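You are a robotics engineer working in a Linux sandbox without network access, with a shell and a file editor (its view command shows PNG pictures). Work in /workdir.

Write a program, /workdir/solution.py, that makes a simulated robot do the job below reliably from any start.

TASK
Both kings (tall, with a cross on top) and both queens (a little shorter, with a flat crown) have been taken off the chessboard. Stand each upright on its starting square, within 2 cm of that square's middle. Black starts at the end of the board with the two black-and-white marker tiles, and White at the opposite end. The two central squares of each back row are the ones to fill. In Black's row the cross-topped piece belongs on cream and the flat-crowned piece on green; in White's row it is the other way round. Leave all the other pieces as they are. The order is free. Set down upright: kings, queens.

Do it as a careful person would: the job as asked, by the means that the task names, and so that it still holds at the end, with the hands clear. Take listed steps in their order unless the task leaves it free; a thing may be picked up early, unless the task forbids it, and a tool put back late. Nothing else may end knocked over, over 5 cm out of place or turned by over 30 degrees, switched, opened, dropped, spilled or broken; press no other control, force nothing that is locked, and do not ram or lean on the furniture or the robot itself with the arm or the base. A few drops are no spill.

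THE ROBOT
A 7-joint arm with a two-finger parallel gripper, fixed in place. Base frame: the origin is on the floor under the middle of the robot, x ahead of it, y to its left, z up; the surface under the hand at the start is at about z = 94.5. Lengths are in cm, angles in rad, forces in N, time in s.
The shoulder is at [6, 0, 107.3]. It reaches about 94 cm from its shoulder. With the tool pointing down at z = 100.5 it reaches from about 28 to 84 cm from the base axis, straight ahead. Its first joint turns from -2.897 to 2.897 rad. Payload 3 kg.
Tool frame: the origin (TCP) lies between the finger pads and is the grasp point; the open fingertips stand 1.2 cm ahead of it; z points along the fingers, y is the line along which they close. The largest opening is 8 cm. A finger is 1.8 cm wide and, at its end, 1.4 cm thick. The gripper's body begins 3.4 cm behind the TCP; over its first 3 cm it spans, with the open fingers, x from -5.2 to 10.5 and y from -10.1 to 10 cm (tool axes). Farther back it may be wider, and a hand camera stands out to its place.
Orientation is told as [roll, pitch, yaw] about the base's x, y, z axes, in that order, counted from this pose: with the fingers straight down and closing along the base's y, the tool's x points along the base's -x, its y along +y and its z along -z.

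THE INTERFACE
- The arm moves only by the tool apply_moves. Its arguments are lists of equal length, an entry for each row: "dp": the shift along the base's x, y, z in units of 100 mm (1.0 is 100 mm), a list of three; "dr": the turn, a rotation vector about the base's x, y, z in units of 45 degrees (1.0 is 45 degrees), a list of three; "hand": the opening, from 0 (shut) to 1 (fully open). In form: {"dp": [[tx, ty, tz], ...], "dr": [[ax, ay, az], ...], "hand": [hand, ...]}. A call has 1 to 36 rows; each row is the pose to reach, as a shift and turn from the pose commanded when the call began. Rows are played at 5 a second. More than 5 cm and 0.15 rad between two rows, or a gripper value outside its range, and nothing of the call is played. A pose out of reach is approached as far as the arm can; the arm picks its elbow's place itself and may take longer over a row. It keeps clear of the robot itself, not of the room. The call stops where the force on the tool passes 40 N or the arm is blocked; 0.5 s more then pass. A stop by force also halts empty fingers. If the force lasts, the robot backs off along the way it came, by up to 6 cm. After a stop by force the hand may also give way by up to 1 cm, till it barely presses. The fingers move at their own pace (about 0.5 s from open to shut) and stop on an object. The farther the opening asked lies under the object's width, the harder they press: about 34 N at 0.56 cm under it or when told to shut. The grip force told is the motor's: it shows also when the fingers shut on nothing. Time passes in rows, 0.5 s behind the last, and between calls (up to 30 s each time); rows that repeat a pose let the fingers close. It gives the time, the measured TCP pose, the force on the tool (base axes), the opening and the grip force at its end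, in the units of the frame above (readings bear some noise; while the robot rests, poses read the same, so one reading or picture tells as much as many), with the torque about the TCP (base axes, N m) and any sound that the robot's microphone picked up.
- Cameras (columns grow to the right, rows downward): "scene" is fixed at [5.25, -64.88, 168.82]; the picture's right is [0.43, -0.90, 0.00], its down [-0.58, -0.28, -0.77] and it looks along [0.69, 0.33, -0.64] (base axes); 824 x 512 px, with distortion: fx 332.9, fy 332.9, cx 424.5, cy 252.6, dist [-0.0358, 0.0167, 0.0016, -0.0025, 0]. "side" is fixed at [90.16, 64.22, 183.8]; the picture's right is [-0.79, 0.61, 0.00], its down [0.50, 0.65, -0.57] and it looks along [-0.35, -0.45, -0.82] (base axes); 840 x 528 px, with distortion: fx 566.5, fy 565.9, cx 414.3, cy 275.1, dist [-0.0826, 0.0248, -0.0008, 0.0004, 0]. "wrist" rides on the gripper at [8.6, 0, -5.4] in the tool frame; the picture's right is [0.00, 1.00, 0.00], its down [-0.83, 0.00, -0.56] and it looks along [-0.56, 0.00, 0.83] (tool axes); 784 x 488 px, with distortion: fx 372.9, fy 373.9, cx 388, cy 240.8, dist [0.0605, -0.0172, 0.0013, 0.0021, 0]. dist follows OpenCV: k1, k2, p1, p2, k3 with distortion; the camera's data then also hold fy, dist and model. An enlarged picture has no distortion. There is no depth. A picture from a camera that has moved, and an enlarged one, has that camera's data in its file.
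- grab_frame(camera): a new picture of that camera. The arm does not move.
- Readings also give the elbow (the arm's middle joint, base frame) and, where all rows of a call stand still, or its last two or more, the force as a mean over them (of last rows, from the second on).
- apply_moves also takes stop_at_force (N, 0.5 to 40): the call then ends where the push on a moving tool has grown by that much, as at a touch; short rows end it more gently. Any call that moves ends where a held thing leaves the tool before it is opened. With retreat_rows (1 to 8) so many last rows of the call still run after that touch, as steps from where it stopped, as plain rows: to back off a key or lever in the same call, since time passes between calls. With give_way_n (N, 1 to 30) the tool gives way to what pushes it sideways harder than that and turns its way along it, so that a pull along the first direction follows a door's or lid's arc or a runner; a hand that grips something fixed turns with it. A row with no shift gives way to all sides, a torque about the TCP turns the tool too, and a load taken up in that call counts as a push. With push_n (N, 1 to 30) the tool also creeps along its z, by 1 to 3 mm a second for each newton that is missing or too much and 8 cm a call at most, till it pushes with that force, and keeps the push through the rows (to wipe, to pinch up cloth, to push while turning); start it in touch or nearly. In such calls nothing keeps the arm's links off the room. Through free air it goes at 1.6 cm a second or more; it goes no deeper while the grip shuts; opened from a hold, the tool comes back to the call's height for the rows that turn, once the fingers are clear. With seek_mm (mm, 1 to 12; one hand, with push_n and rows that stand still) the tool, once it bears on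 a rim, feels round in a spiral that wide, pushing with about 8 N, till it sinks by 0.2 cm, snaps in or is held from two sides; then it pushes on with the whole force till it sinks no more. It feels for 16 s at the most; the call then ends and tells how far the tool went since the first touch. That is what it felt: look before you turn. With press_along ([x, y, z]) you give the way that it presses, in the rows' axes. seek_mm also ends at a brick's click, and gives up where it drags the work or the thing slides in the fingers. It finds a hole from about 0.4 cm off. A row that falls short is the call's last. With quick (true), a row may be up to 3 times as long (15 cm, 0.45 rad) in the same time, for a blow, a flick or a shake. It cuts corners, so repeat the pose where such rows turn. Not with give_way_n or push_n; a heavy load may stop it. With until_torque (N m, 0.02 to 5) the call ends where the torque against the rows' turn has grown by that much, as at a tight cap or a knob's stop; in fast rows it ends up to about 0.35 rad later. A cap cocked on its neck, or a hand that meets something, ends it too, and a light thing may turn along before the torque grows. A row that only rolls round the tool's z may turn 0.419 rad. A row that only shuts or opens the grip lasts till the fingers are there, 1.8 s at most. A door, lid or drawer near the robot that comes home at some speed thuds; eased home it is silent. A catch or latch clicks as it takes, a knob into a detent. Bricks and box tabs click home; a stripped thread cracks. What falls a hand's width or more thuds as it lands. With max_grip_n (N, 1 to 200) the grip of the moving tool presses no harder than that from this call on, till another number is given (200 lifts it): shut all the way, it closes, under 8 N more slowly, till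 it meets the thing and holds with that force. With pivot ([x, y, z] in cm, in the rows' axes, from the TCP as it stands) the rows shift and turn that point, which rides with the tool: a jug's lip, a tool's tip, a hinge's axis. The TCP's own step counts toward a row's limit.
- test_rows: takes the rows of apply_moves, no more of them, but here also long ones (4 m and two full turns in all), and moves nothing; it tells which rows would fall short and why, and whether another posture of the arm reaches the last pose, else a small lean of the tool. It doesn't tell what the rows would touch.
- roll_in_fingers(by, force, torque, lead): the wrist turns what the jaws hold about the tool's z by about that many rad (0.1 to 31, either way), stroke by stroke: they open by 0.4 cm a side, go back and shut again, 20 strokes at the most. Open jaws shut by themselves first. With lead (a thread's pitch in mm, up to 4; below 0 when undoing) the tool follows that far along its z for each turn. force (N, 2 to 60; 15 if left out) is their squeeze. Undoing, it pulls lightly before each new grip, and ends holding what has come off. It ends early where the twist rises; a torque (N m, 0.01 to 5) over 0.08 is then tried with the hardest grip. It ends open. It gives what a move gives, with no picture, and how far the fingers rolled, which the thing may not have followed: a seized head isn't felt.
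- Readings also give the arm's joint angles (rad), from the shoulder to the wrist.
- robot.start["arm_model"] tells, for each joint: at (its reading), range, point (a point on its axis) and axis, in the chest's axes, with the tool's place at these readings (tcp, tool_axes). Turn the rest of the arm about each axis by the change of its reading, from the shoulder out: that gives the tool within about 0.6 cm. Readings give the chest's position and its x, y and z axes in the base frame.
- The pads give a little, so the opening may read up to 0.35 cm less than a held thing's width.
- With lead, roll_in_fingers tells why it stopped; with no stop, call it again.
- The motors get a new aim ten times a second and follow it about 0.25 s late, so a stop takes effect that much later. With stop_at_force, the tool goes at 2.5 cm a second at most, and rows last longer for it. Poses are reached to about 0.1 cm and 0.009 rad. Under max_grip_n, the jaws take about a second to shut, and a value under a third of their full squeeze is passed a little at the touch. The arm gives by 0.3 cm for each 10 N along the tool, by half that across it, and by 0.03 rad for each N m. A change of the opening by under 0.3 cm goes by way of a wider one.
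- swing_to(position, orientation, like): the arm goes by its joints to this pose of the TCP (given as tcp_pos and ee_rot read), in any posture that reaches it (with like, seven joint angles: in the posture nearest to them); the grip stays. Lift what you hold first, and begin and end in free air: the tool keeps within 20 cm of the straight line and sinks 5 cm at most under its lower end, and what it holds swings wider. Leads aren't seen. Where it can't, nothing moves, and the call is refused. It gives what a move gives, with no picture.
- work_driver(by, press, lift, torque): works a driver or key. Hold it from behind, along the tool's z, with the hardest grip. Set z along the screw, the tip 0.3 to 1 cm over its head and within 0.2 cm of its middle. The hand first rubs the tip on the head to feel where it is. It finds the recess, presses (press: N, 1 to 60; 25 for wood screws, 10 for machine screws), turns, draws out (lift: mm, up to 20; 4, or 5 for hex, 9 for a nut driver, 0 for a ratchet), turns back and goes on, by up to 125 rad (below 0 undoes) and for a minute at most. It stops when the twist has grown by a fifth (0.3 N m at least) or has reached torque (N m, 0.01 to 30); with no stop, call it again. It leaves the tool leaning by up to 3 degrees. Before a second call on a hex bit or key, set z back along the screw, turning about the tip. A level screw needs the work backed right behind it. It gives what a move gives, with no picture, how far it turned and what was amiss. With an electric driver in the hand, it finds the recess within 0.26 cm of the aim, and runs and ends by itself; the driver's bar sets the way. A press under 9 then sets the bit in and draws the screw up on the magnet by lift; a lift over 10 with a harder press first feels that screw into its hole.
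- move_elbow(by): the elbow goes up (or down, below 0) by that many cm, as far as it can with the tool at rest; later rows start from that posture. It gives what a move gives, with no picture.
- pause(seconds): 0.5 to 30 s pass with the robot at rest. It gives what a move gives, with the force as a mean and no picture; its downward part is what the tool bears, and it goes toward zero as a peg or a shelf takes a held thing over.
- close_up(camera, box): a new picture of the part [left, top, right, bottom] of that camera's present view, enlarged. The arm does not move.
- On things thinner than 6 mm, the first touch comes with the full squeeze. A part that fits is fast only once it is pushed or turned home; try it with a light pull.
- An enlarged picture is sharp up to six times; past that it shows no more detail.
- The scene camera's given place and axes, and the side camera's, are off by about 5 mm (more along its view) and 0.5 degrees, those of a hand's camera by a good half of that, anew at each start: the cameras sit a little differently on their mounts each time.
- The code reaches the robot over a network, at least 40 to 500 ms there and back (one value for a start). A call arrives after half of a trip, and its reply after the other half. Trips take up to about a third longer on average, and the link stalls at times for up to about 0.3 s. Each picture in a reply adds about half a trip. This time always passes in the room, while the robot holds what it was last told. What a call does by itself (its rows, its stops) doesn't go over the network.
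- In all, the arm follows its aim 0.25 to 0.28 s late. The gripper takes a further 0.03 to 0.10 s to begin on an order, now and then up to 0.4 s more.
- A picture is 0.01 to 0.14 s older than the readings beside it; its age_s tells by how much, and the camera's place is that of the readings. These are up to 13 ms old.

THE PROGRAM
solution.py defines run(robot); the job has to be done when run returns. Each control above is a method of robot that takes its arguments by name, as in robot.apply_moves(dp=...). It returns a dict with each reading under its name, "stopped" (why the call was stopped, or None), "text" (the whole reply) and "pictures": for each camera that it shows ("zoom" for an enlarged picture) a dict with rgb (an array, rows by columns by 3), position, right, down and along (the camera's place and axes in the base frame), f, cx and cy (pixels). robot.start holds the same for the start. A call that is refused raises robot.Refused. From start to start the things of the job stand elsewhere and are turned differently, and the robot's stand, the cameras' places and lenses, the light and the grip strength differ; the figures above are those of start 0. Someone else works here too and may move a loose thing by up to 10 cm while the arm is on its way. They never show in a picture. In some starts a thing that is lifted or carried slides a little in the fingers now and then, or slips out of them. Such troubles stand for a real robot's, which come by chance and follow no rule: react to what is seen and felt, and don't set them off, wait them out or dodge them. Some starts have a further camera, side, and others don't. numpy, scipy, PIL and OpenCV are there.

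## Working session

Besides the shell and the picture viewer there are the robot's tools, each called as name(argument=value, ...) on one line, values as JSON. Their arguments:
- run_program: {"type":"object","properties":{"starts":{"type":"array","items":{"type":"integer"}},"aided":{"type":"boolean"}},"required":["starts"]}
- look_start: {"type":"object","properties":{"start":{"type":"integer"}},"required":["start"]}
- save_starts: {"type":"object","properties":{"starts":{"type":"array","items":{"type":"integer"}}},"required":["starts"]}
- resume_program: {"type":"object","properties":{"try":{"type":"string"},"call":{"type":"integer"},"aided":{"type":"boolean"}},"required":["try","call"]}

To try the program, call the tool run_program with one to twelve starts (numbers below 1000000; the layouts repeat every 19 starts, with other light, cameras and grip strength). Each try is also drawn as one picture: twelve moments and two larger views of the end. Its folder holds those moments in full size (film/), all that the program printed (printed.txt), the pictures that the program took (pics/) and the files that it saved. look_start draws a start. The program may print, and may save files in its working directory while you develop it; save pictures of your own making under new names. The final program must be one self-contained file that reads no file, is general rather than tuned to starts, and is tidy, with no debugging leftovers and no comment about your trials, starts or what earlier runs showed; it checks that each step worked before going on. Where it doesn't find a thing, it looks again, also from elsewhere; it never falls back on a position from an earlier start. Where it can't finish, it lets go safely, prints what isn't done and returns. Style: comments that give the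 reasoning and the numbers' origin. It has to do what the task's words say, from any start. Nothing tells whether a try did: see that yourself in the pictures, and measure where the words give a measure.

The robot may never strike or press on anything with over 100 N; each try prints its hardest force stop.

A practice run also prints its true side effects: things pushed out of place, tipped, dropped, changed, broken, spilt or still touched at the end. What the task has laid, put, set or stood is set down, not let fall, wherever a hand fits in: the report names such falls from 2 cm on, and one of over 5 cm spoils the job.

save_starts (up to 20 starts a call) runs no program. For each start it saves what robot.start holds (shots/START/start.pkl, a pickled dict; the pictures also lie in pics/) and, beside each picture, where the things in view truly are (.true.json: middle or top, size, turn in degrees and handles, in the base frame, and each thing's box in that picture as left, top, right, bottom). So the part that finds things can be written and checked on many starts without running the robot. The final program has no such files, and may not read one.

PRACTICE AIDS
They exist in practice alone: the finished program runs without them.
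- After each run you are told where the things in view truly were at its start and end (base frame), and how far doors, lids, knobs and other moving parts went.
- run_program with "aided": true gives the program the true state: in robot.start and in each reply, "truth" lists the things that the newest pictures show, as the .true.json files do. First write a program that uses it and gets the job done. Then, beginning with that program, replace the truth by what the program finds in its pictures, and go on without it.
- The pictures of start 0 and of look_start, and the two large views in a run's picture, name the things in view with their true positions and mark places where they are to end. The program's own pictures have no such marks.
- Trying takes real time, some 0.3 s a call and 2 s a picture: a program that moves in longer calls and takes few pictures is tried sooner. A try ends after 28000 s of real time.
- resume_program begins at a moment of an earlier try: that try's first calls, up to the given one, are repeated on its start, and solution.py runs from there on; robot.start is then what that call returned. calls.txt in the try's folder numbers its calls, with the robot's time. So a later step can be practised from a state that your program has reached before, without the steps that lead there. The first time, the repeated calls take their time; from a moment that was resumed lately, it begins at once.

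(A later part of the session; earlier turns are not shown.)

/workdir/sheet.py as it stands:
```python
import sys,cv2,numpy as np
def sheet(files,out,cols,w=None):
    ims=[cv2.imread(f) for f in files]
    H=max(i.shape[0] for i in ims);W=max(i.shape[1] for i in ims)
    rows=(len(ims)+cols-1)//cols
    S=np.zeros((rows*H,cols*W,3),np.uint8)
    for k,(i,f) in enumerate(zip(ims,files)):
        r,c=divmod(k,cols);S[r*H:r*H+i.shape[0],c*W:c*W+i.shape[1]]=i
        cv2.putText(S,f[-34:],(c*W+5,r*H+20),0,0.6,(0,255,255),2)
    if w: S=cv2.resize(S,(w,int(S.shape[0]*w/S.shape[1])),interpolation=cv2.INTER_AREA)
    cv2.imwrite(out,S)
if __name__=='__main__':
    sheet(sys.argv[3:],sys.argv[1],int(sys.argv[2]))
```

View /workdir/v/a.png

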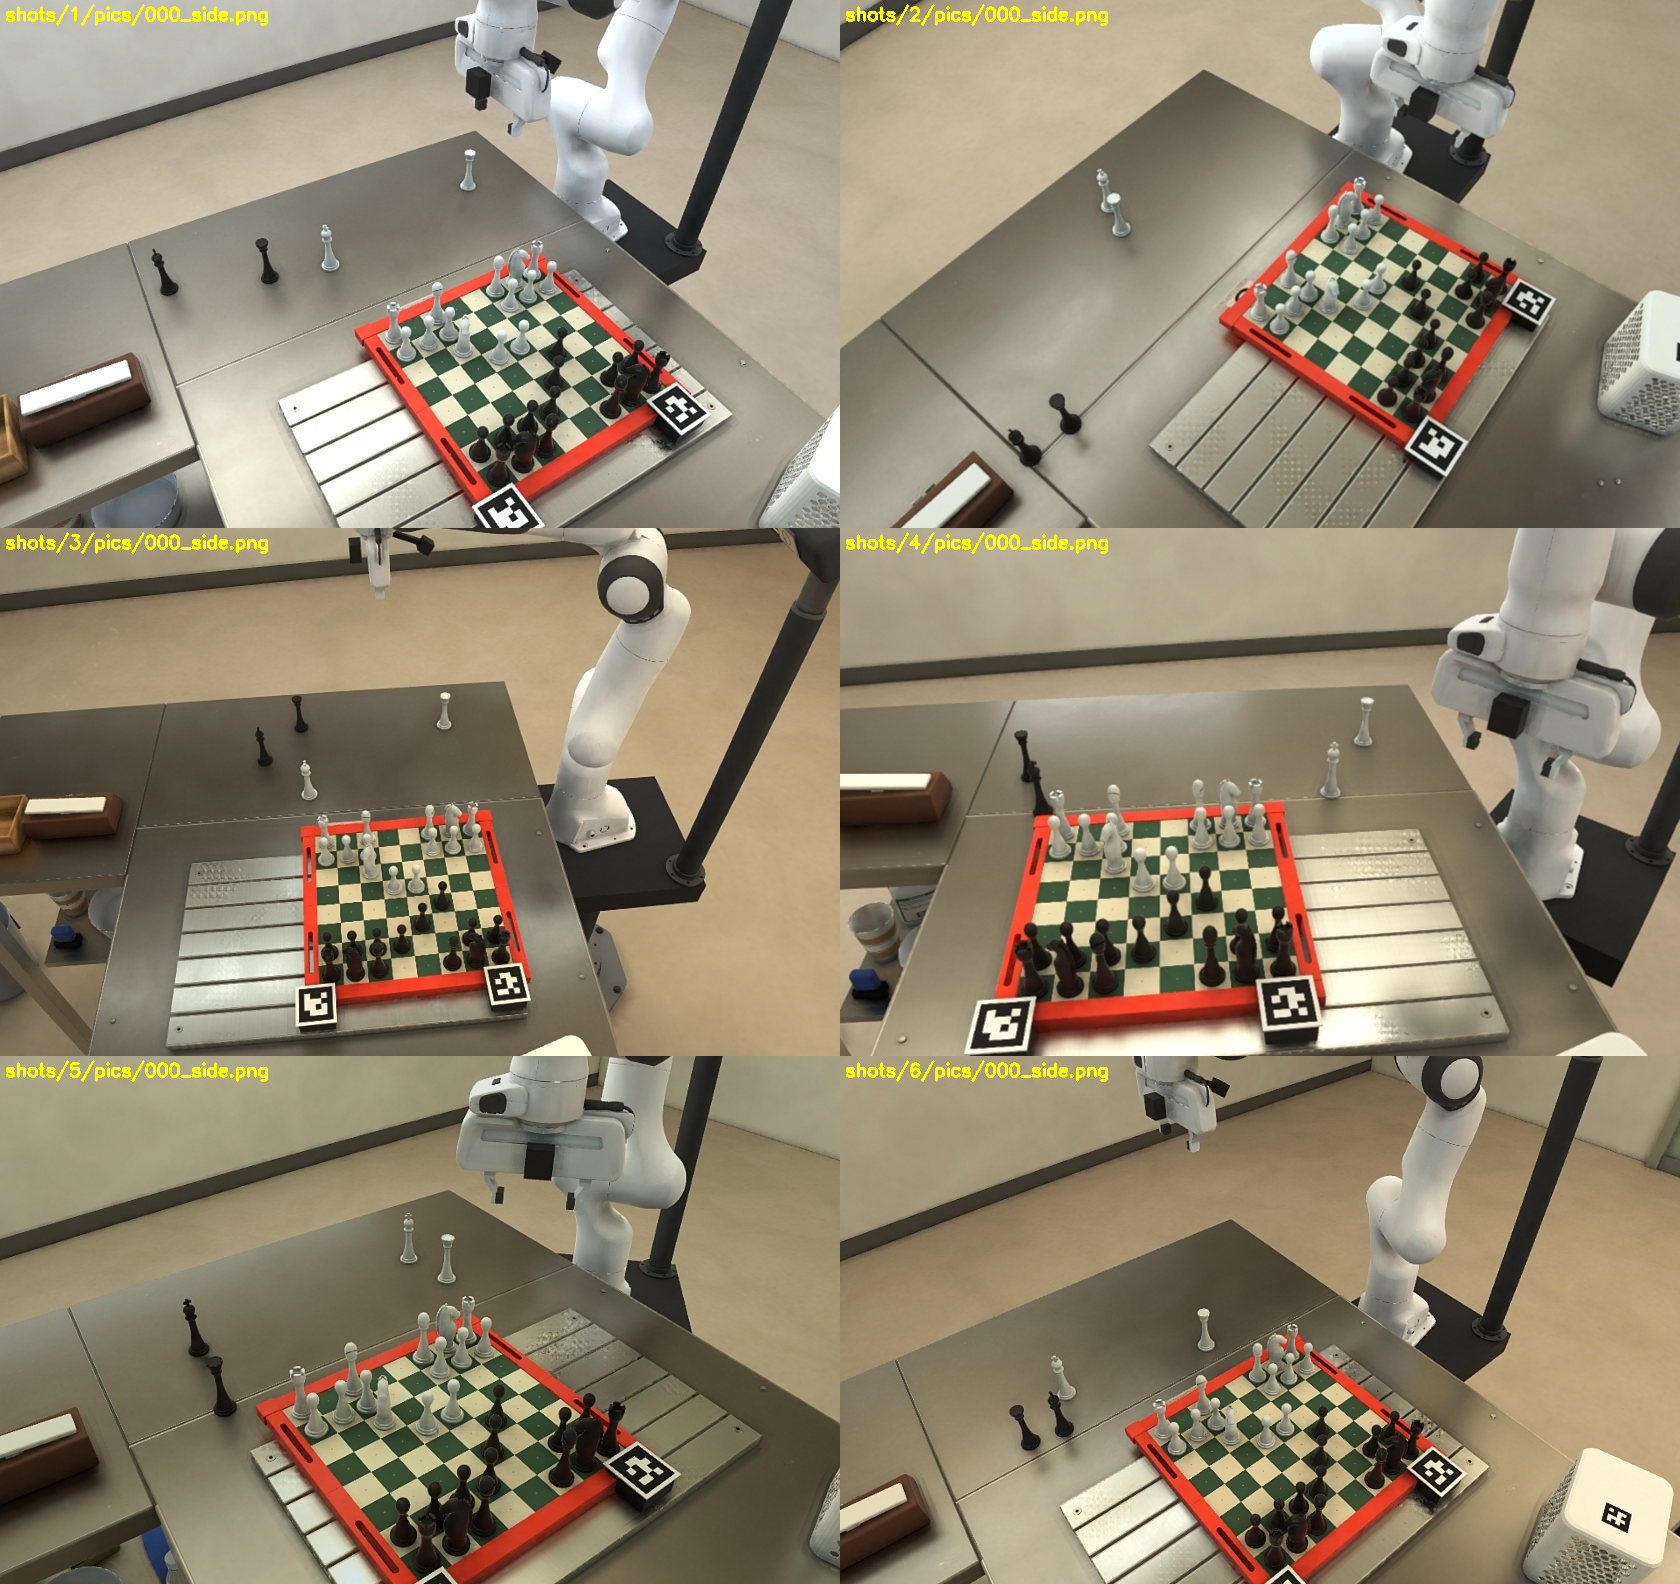

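View /workdir/v/b.png

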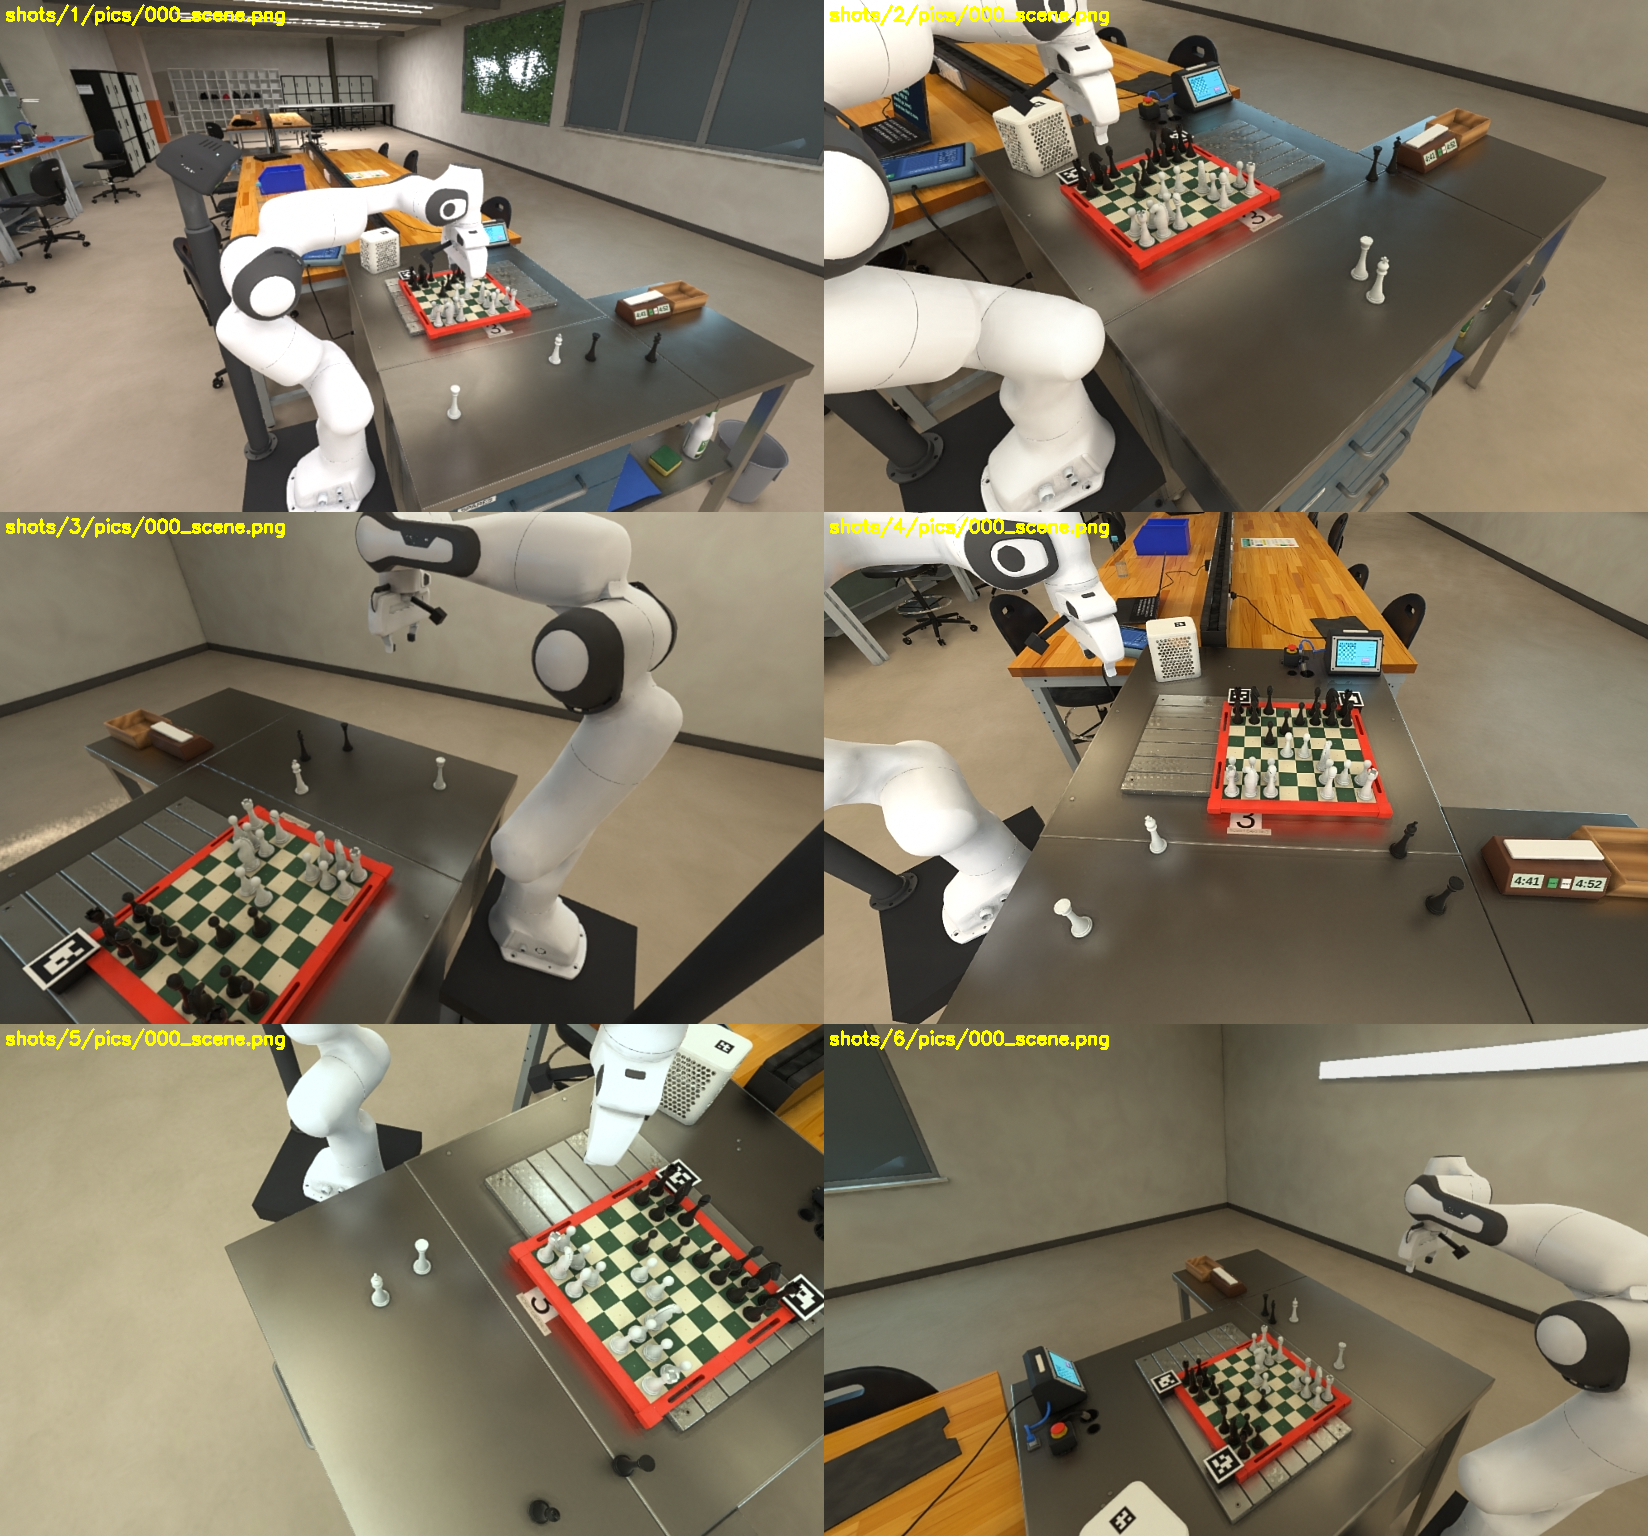

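```bash
cd /workdir; python3 sheet.py v/a.png 2 shots/{7,8,9,10,11,12}/pics/000_side.png;  python3 sheet.py v/b.png 2 shots/{13,14,15,16,17,18}/pics/000_side.png; python3 sheet.py v/c.png 2 shots/{15,13,2,8,11,18}/pics/000_wrist.png
```

```text
(no output)
```

View /workdir/v/a.png

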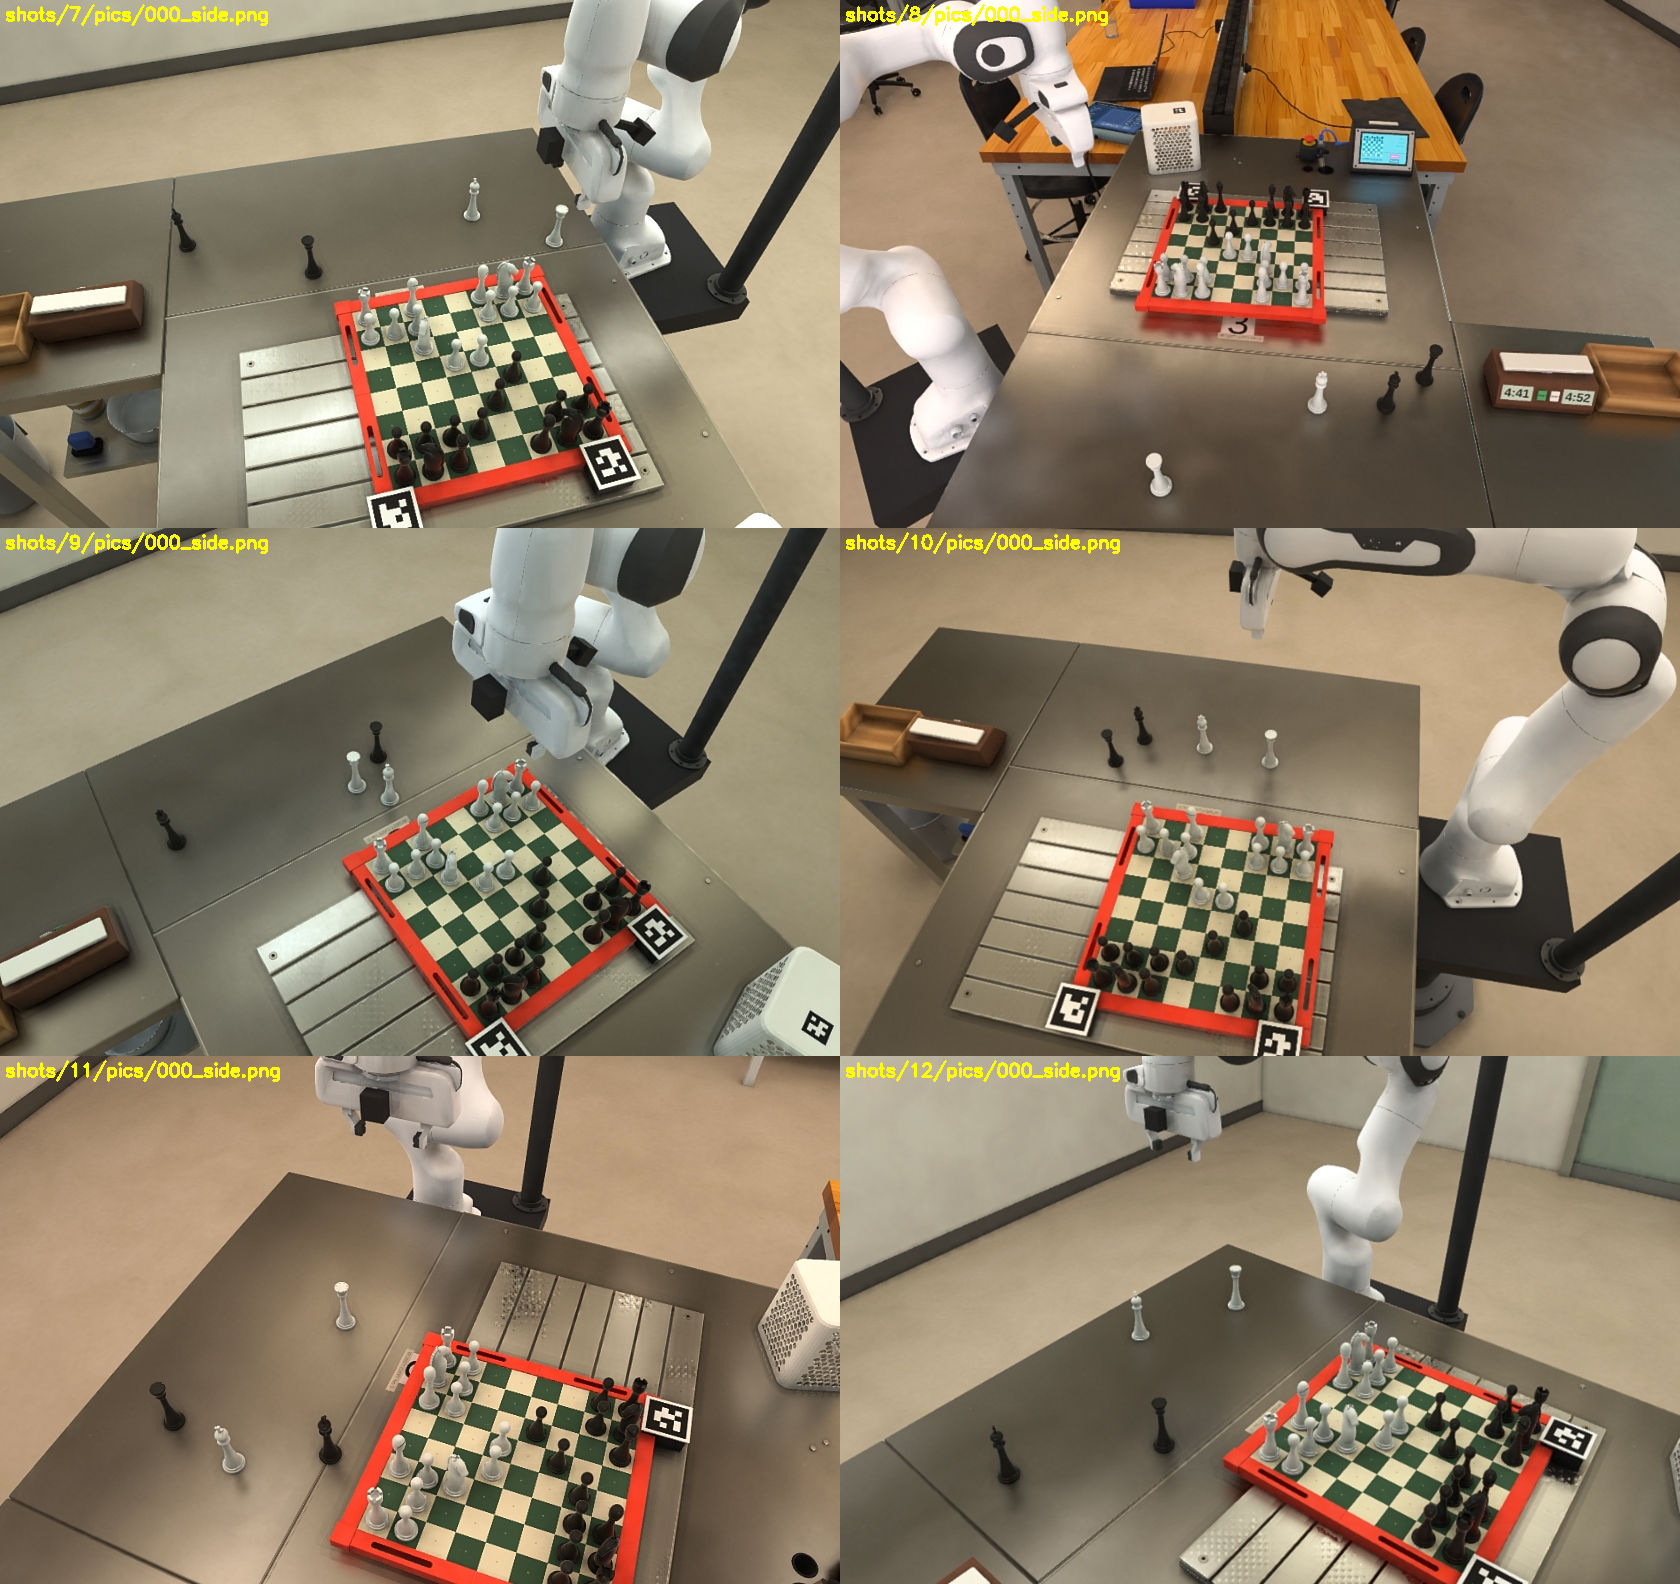

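View /workdir/v/b.png

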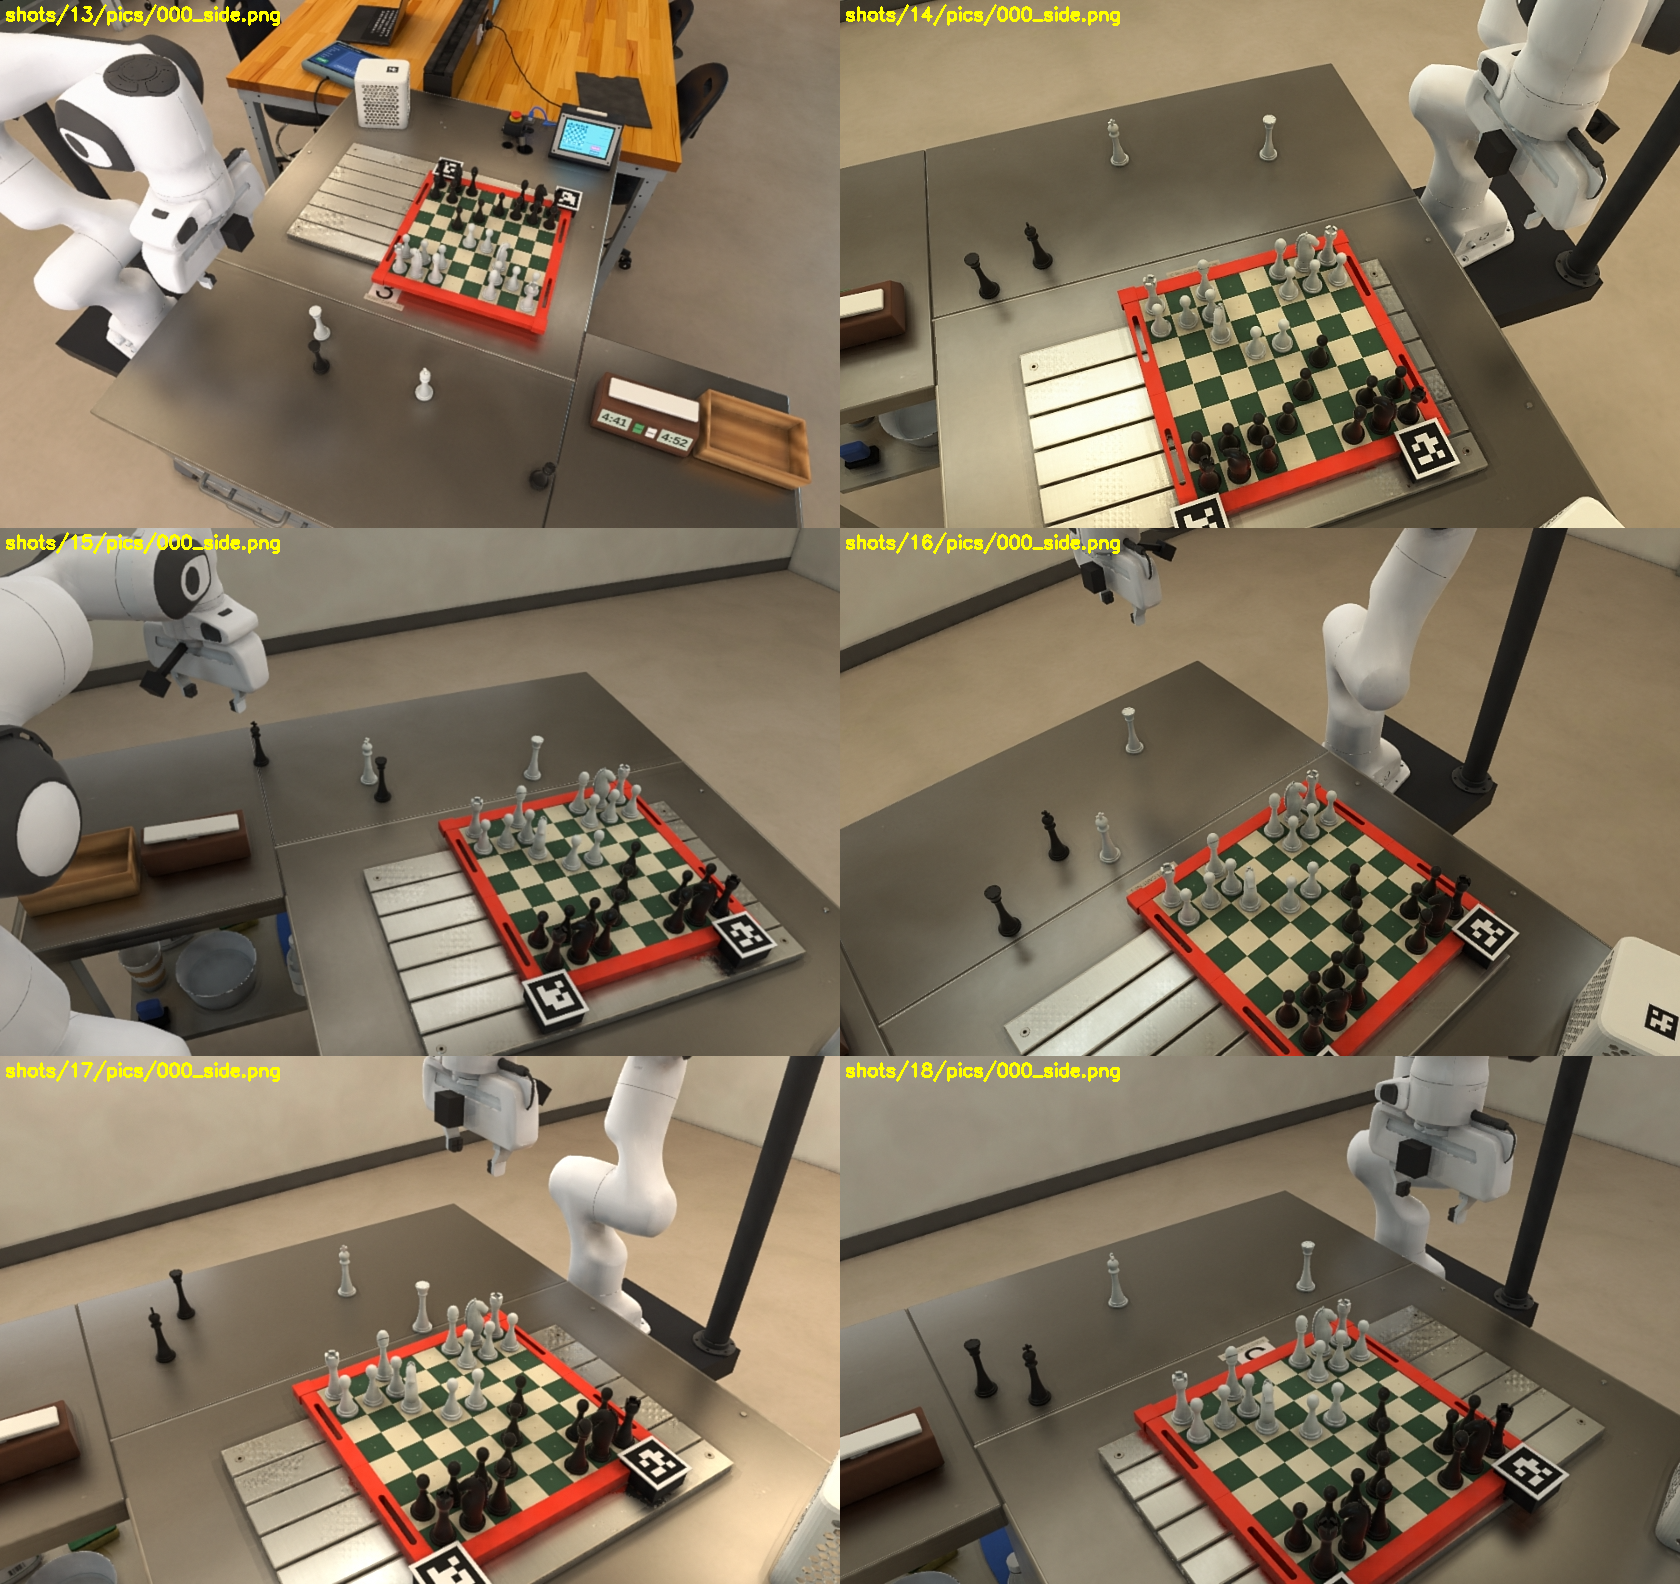

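View /workdir/v/c.png

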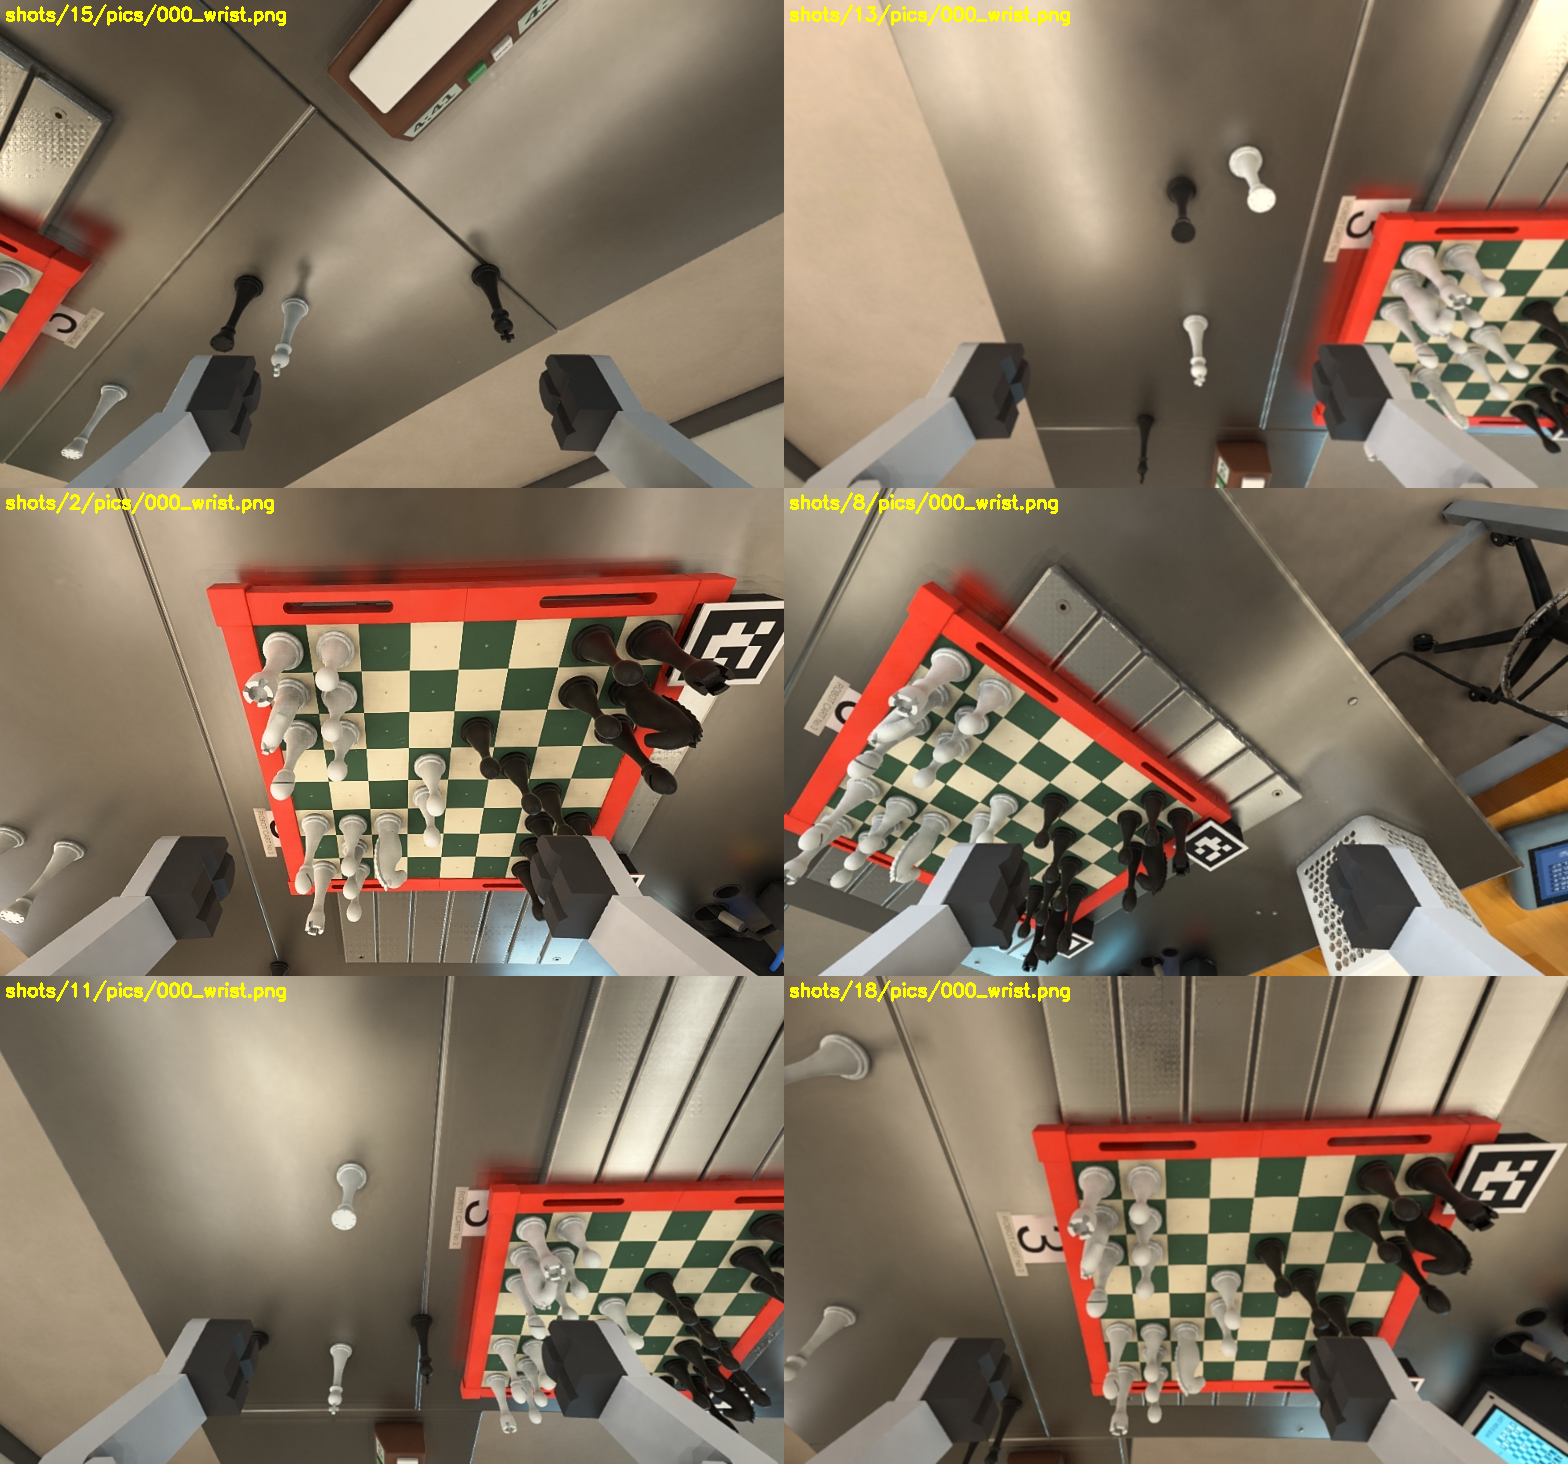

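```bash
cd /workdir; cat > base.py <<'E'
import numpy as np, cv2, pickle, time
from scipy.spatial.transform import Rotation as Rot
R0=np.diag([-1.,1.,-1.])
def pose(r): return np.array(r['tcp_pos'],float), Rot.from_euler('xyz',r['ee_rot']).as_matrix()@R0
def rpy(R): return Rot.from_matrix(R@R0).as_euler('xyz').tolist()
def ori(az,tilt,roll):
    "tool leaning outward toward azimuth az by tilt, rolled about own z"
    return (Rot.from_euler('z',az)*Rot.from_euler('y',-tilt)*Rot.from_euler('z',roll)).as_matrix()@R0
class A:
    def __init__(s,robot): s.robot=robot; s.r=robot.start; s.hand=1.0; s.n=0
    def rows(s,p,R,step=4.0,turn=0.13):
        p0,Rc=pose(s.r); d=np.array(p)-p0; w=Rot.from_matrix(R@Rc.T).as_rotvec()
        n=int(max(1,np.ceil(np.linalg.norm(d)/step),np.ceil(np.linalg.norm(w)/turn)))
        return d,w,n
    def go(s,p,R,hand=None,step=4.0,**kw):
        if hand is not None: s.hand=hand
        while True:
            d,w,n=s.rows(p,R,step)
            m=min(n,36); t=np.arange(1,m+1)/n
            t0=time.time()
            s.r=s.robot.apply_moves(dp=(t[:,None]*d/10).tolist(),dr=(t[:,None]*w/(np.pi/4)).tolist(),hand=[s.hand]*m,**kw)
            print('go',np.round(p,2),'real',round(time.time()-t0,1),list(s.r.get('pictures',{})),s.r['text'].replace('\n',' | '))
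            if m==n or s.r['stopped']: return s.r
    def save(s,name,r): 
        pickle.dump(dict(r),open(name+'.pkl','wb'))
E
cat base.py > solution.py; cat >> solution.py <<'E'
def run(robot):
    a=A(robot)
    print(robot.start.keys())
    # reach tests
    for az in (0.0,):
      for tilt,roll in ((0,0),(20,0),(30,-180),(45,-180),(60,-180),(66,-180),(70,-180)):
        R=ori(az,np.radians(tilt),np.radians(roll*0.99))
        p0,Rc=pose(a.r)
        w=Rot.from_matrix(R@Rc.T).as_rotvec()
        pts=[[70,0,120]]+[[x,0,102] for x in (70,78,82,84,86,88,90,92,94,95,96,97,98,99,99.5,100,100.5,101)]
        r=robot.test_rows(dp=[((np.array(p)-p0)/10).tolist() for p in pts],dr=[(w/(np.pi/4)).tolist()]*len(pts),hand=[1]*len(pts))
        print(tilt,roll,{k:v for k,v in r.items() if k!='pictures'})
    a.go([40,10,125],ori(0,0,0))
    t0=time.time(); r=robot.grab_frame(camera='wrist'); print(time.time()-t0,r['text'],r.keys())
    # gripper from the side camera
    for k,yaw in enumerate((0,-90,-180)):
        a.go([55,15,122],ori(0,0,np.radians(yaw*0.99)))
        c=robot.start['pictures']['side']
        v=np.array([55,15,130])-c['position']; u=c['cx']+c['f']*(v@c['right'])/(v@c['along']); vv=c['cy']+c['f']*(v@c['down'])/(v@c['along'])
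        t0=time.time();r=robot.close_up(camera='side',box=[int(u-150),max(0,int(vv-100)),int(u+150),max(0,int(vv-100))+200]); print(time.time()-t0,r['text'],{k:(v if k!='rgb' else v.shape) for k,v in r['pictures']['zoom'].items()})
        a.save(f'grip{k}',r)
    # pieces from the side
    for k,(x,y) in enumerate(((43.5,1.6),(53.9,-0.5),(65,1.5))):
        R=ori(np.radians(90),np.radians(10),0)
        a.go([x,y-10,114],R)
        a.save(f'piece{k}',a.r)
        c=a.r['pictures']['wrist']
        v=np.array([x,y,99.3])-c['position']; u=c['cx']+c['f']*(v@c['right'])/(v@c['along']); vv=c['cy']+c['f']*(v@c['down'])/(v@c['along'])
        r=robot.close_up(camera='wrist',box=[int(u-120),int(vv-80),int(u+120),int(vv+80)])
        a.save(f'piecez{k}',r)
E
```

```text
(no output)
```

run_program(starts=[0], aided=true)

```text
start 0: the program crashed; ended at 14 s after 16 calls; force stops 0; side effects: none; picture: runs/002_start0/film.png
truly, at the start (base frame, cm): chess king middle [65.0, 1.5, 99.3], turned 122.0 degrees; square e8 top [63.9, 52.1, 98.1], turned 1.0 degrees; chess queen middle [85.9, -6.6, 98.8], turned -3.0 degrees; square d8 top [60.0, 52.0, 98.1], turned 1.0 degrees; chess king middle [43.5, 1.6, 99.3], turned 5.0 degrees; square e1 top [64.4, 24.6, 98.1], turned 1.0 degrees; chess queen middle [53.9, -0.5, 98.8], turned 154.0 degrees; square d1 top [60.5, 24.5, 98.1], turned 1.0 degrees; chess rook middle [48.7, 24.3, 101.7], turned -118.0 degrees; chess pawn middle [48.6, 28.4, 101.1], turned -74.0 degrees; chess knight middle [52.4, 24.5, 101.9], turned 150.0 degrees; chess pawn middle [52.7, 28.3, 101.1], turned -176.0 degrees; chess pawn middle [48.3, 47.8, 101.1], turned -16.0 degrees; chess rook middle [48.1, 51.8, 101.7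], turned 90.0 degrees; chess bishop middle [56.7, 24.5, 102.0], turned -179.0 degrees; chess pawn middle [56.5, 28.4, 101.1], turned -2.0 degrees
truly, at the end (base frame, cm): chess king middle [65.0, 1.5, 99.3], turned 122.0 degrees; square e8 top [63.9, 52.1, 98.1], turned 1.0 degrees; chess queen middle [85.9, -6.6, 98.8], turned -3.0 degrees; square d8 top [60.0, 52.0, 98.1], turned 1.0 degrees; chess king middle [43.5, 1.6, 99.3], turned 5.0 degrees; square e1 top [64.4, 24.6, 98.1], turned 1.0 degrees; chess queen middle [53.9, -0.5, 98.8], turned 154.0 degrees; square d1 top [60.5, 24.5, 98.1], turned 1.0 degrees; chess knight middle [52.4, 24.5, 101.9], turned 150.0 degrees; chess bishop middle [56.7, 24.5, 102.0], turned -179.0 degrees; chess rook middle [48.7, 24.3, 101.7], turned -118.0 degrees; chess pawn middle [56.5, 28.4, 101.1], turned -2.0 degrees; chess pawn middle [52.7, 28.3, 101.1], turned -176.0 degrees; chess pawn middle [48.6, 28.4, 101.1], turned -74.0 degrees; chess bishop middle [68.3, 24.7, 102.0], turned 81.0 degrees; chess pawn middle [68.4, 28.6, 101.1], turned -169.0 degrees
 [0.567, -0.154, -0.246, 1.852, -0.042, 1.44, 1.888] | elbow: [9.79, -0.14, 139.64] | joints allow a turn about the tool's z of: [0.175, -5.585] | chest position: [-0.01, 0.01, 107.3] | chest axes: [[1.0, 0.0, 0.0], [0.0, 1.0, 0.0], [0.0, 0.0, 1.0]]
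0.9284260272979736 2.56 times; it has an f, cx and cy of its own {'position': array([ 90.16,  64.22, 183.8 ]), 'right': array([-0.7938,  0.6082,  0.    ]), 'down': array([ 0.5006,  0.6533, -0.5679]), 'along': array([-0.3454, -0.4508, -0.8231]), 'f': 1452.9, 'cx': 460.6, 'cy': 626.2, 'age_s': 0.037, 'rgb': (526, 840, 3)}
go [ 55  15 122] real 2.1 [] time: 12.5 | tcp_pos: [54.98, 14.93, 121.86] | ee_rot: [0.002, -0.002, -2.695] | wrist_force: [0.4, -0.3, -0.1] | torque: [0.02, 0.02, 0.05] | gripper_width: 8.0 | finger_force: 0.1 | joint angles: [-2.122, -1.709, 0.559, 1.724, 1.58, 2.59, 2.07] | elbow: [26.74, 25.38, 109.94] | out of reach, approached as far as the arm can: row 10 (row 10: joint 2, 7 at its end (1 is at the shoulder); short by 0.0 cm and 0.157 rad) | joints allow a turn about the tool's z of: [0.0, -5.585] | chest position: [-0.0, 0.01, 107.3] | chest axes: [[1.0, -0.0001, 0.0], [0.0001, 1.0, 0.0], [0.0, 0.0, 1.0]]
1.2271406650543213 2.56 times; it has an f, cx and cy of its own {'position': array([ 90.16,  64.22, 183.8 ]), 'right': array([-0.7938,  0.6082,  0.    ]), 'down': array([ 0.5006,  0.6533, -0.5679]), 'along': array([-0.3454, -0.4508, -0.8231]), 'f': 1452.9, 'cx': 460.6, 'cy': 626.2, 'age_s': 0.015, 'rgb': (526, 840, 3)}
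go [ 43.5  -8.4 114. ] real 0.5 [] time: 13.7 | tcp_pos: [54.95, 15.02, 122.04] | ee_rot: [0.0, -0.002, -2.693] | wrist_force: [1.1, 0.8, 0.0] | torque: [-0.02, 0.0, 0.0] | gripper_width: 8.0 | finger_force: 0.1 | joint angles: [-2.121, -1.702, 0.559, 1.719, 1.578, 2.59, 2.07] | elbow: [26.52, 25.24, 110.19] | out of reach, approached as far as the arm can: row 1 (row 1: joint 2, 7 at its end (1 is at the shoulder); short by 1.7 cm and 0.122 rad) | joints allow a turn about the tool's z of: [0.0, -5.585] | chest position: [-0.01, 0.01, 107.3] | chest axes: [[1.0, 0.0, 0.0], [0.0, 1.0, 0.0], [0.0, 0.0, 1.0]]
Traceback (most recent call last):
  File "solution.py", line 52, in run
    c=a.r['pictures']['wrist']
      ~~~~~~~~~~~~~~~^^^^^^^^^
KeyError: 'wrist'
```

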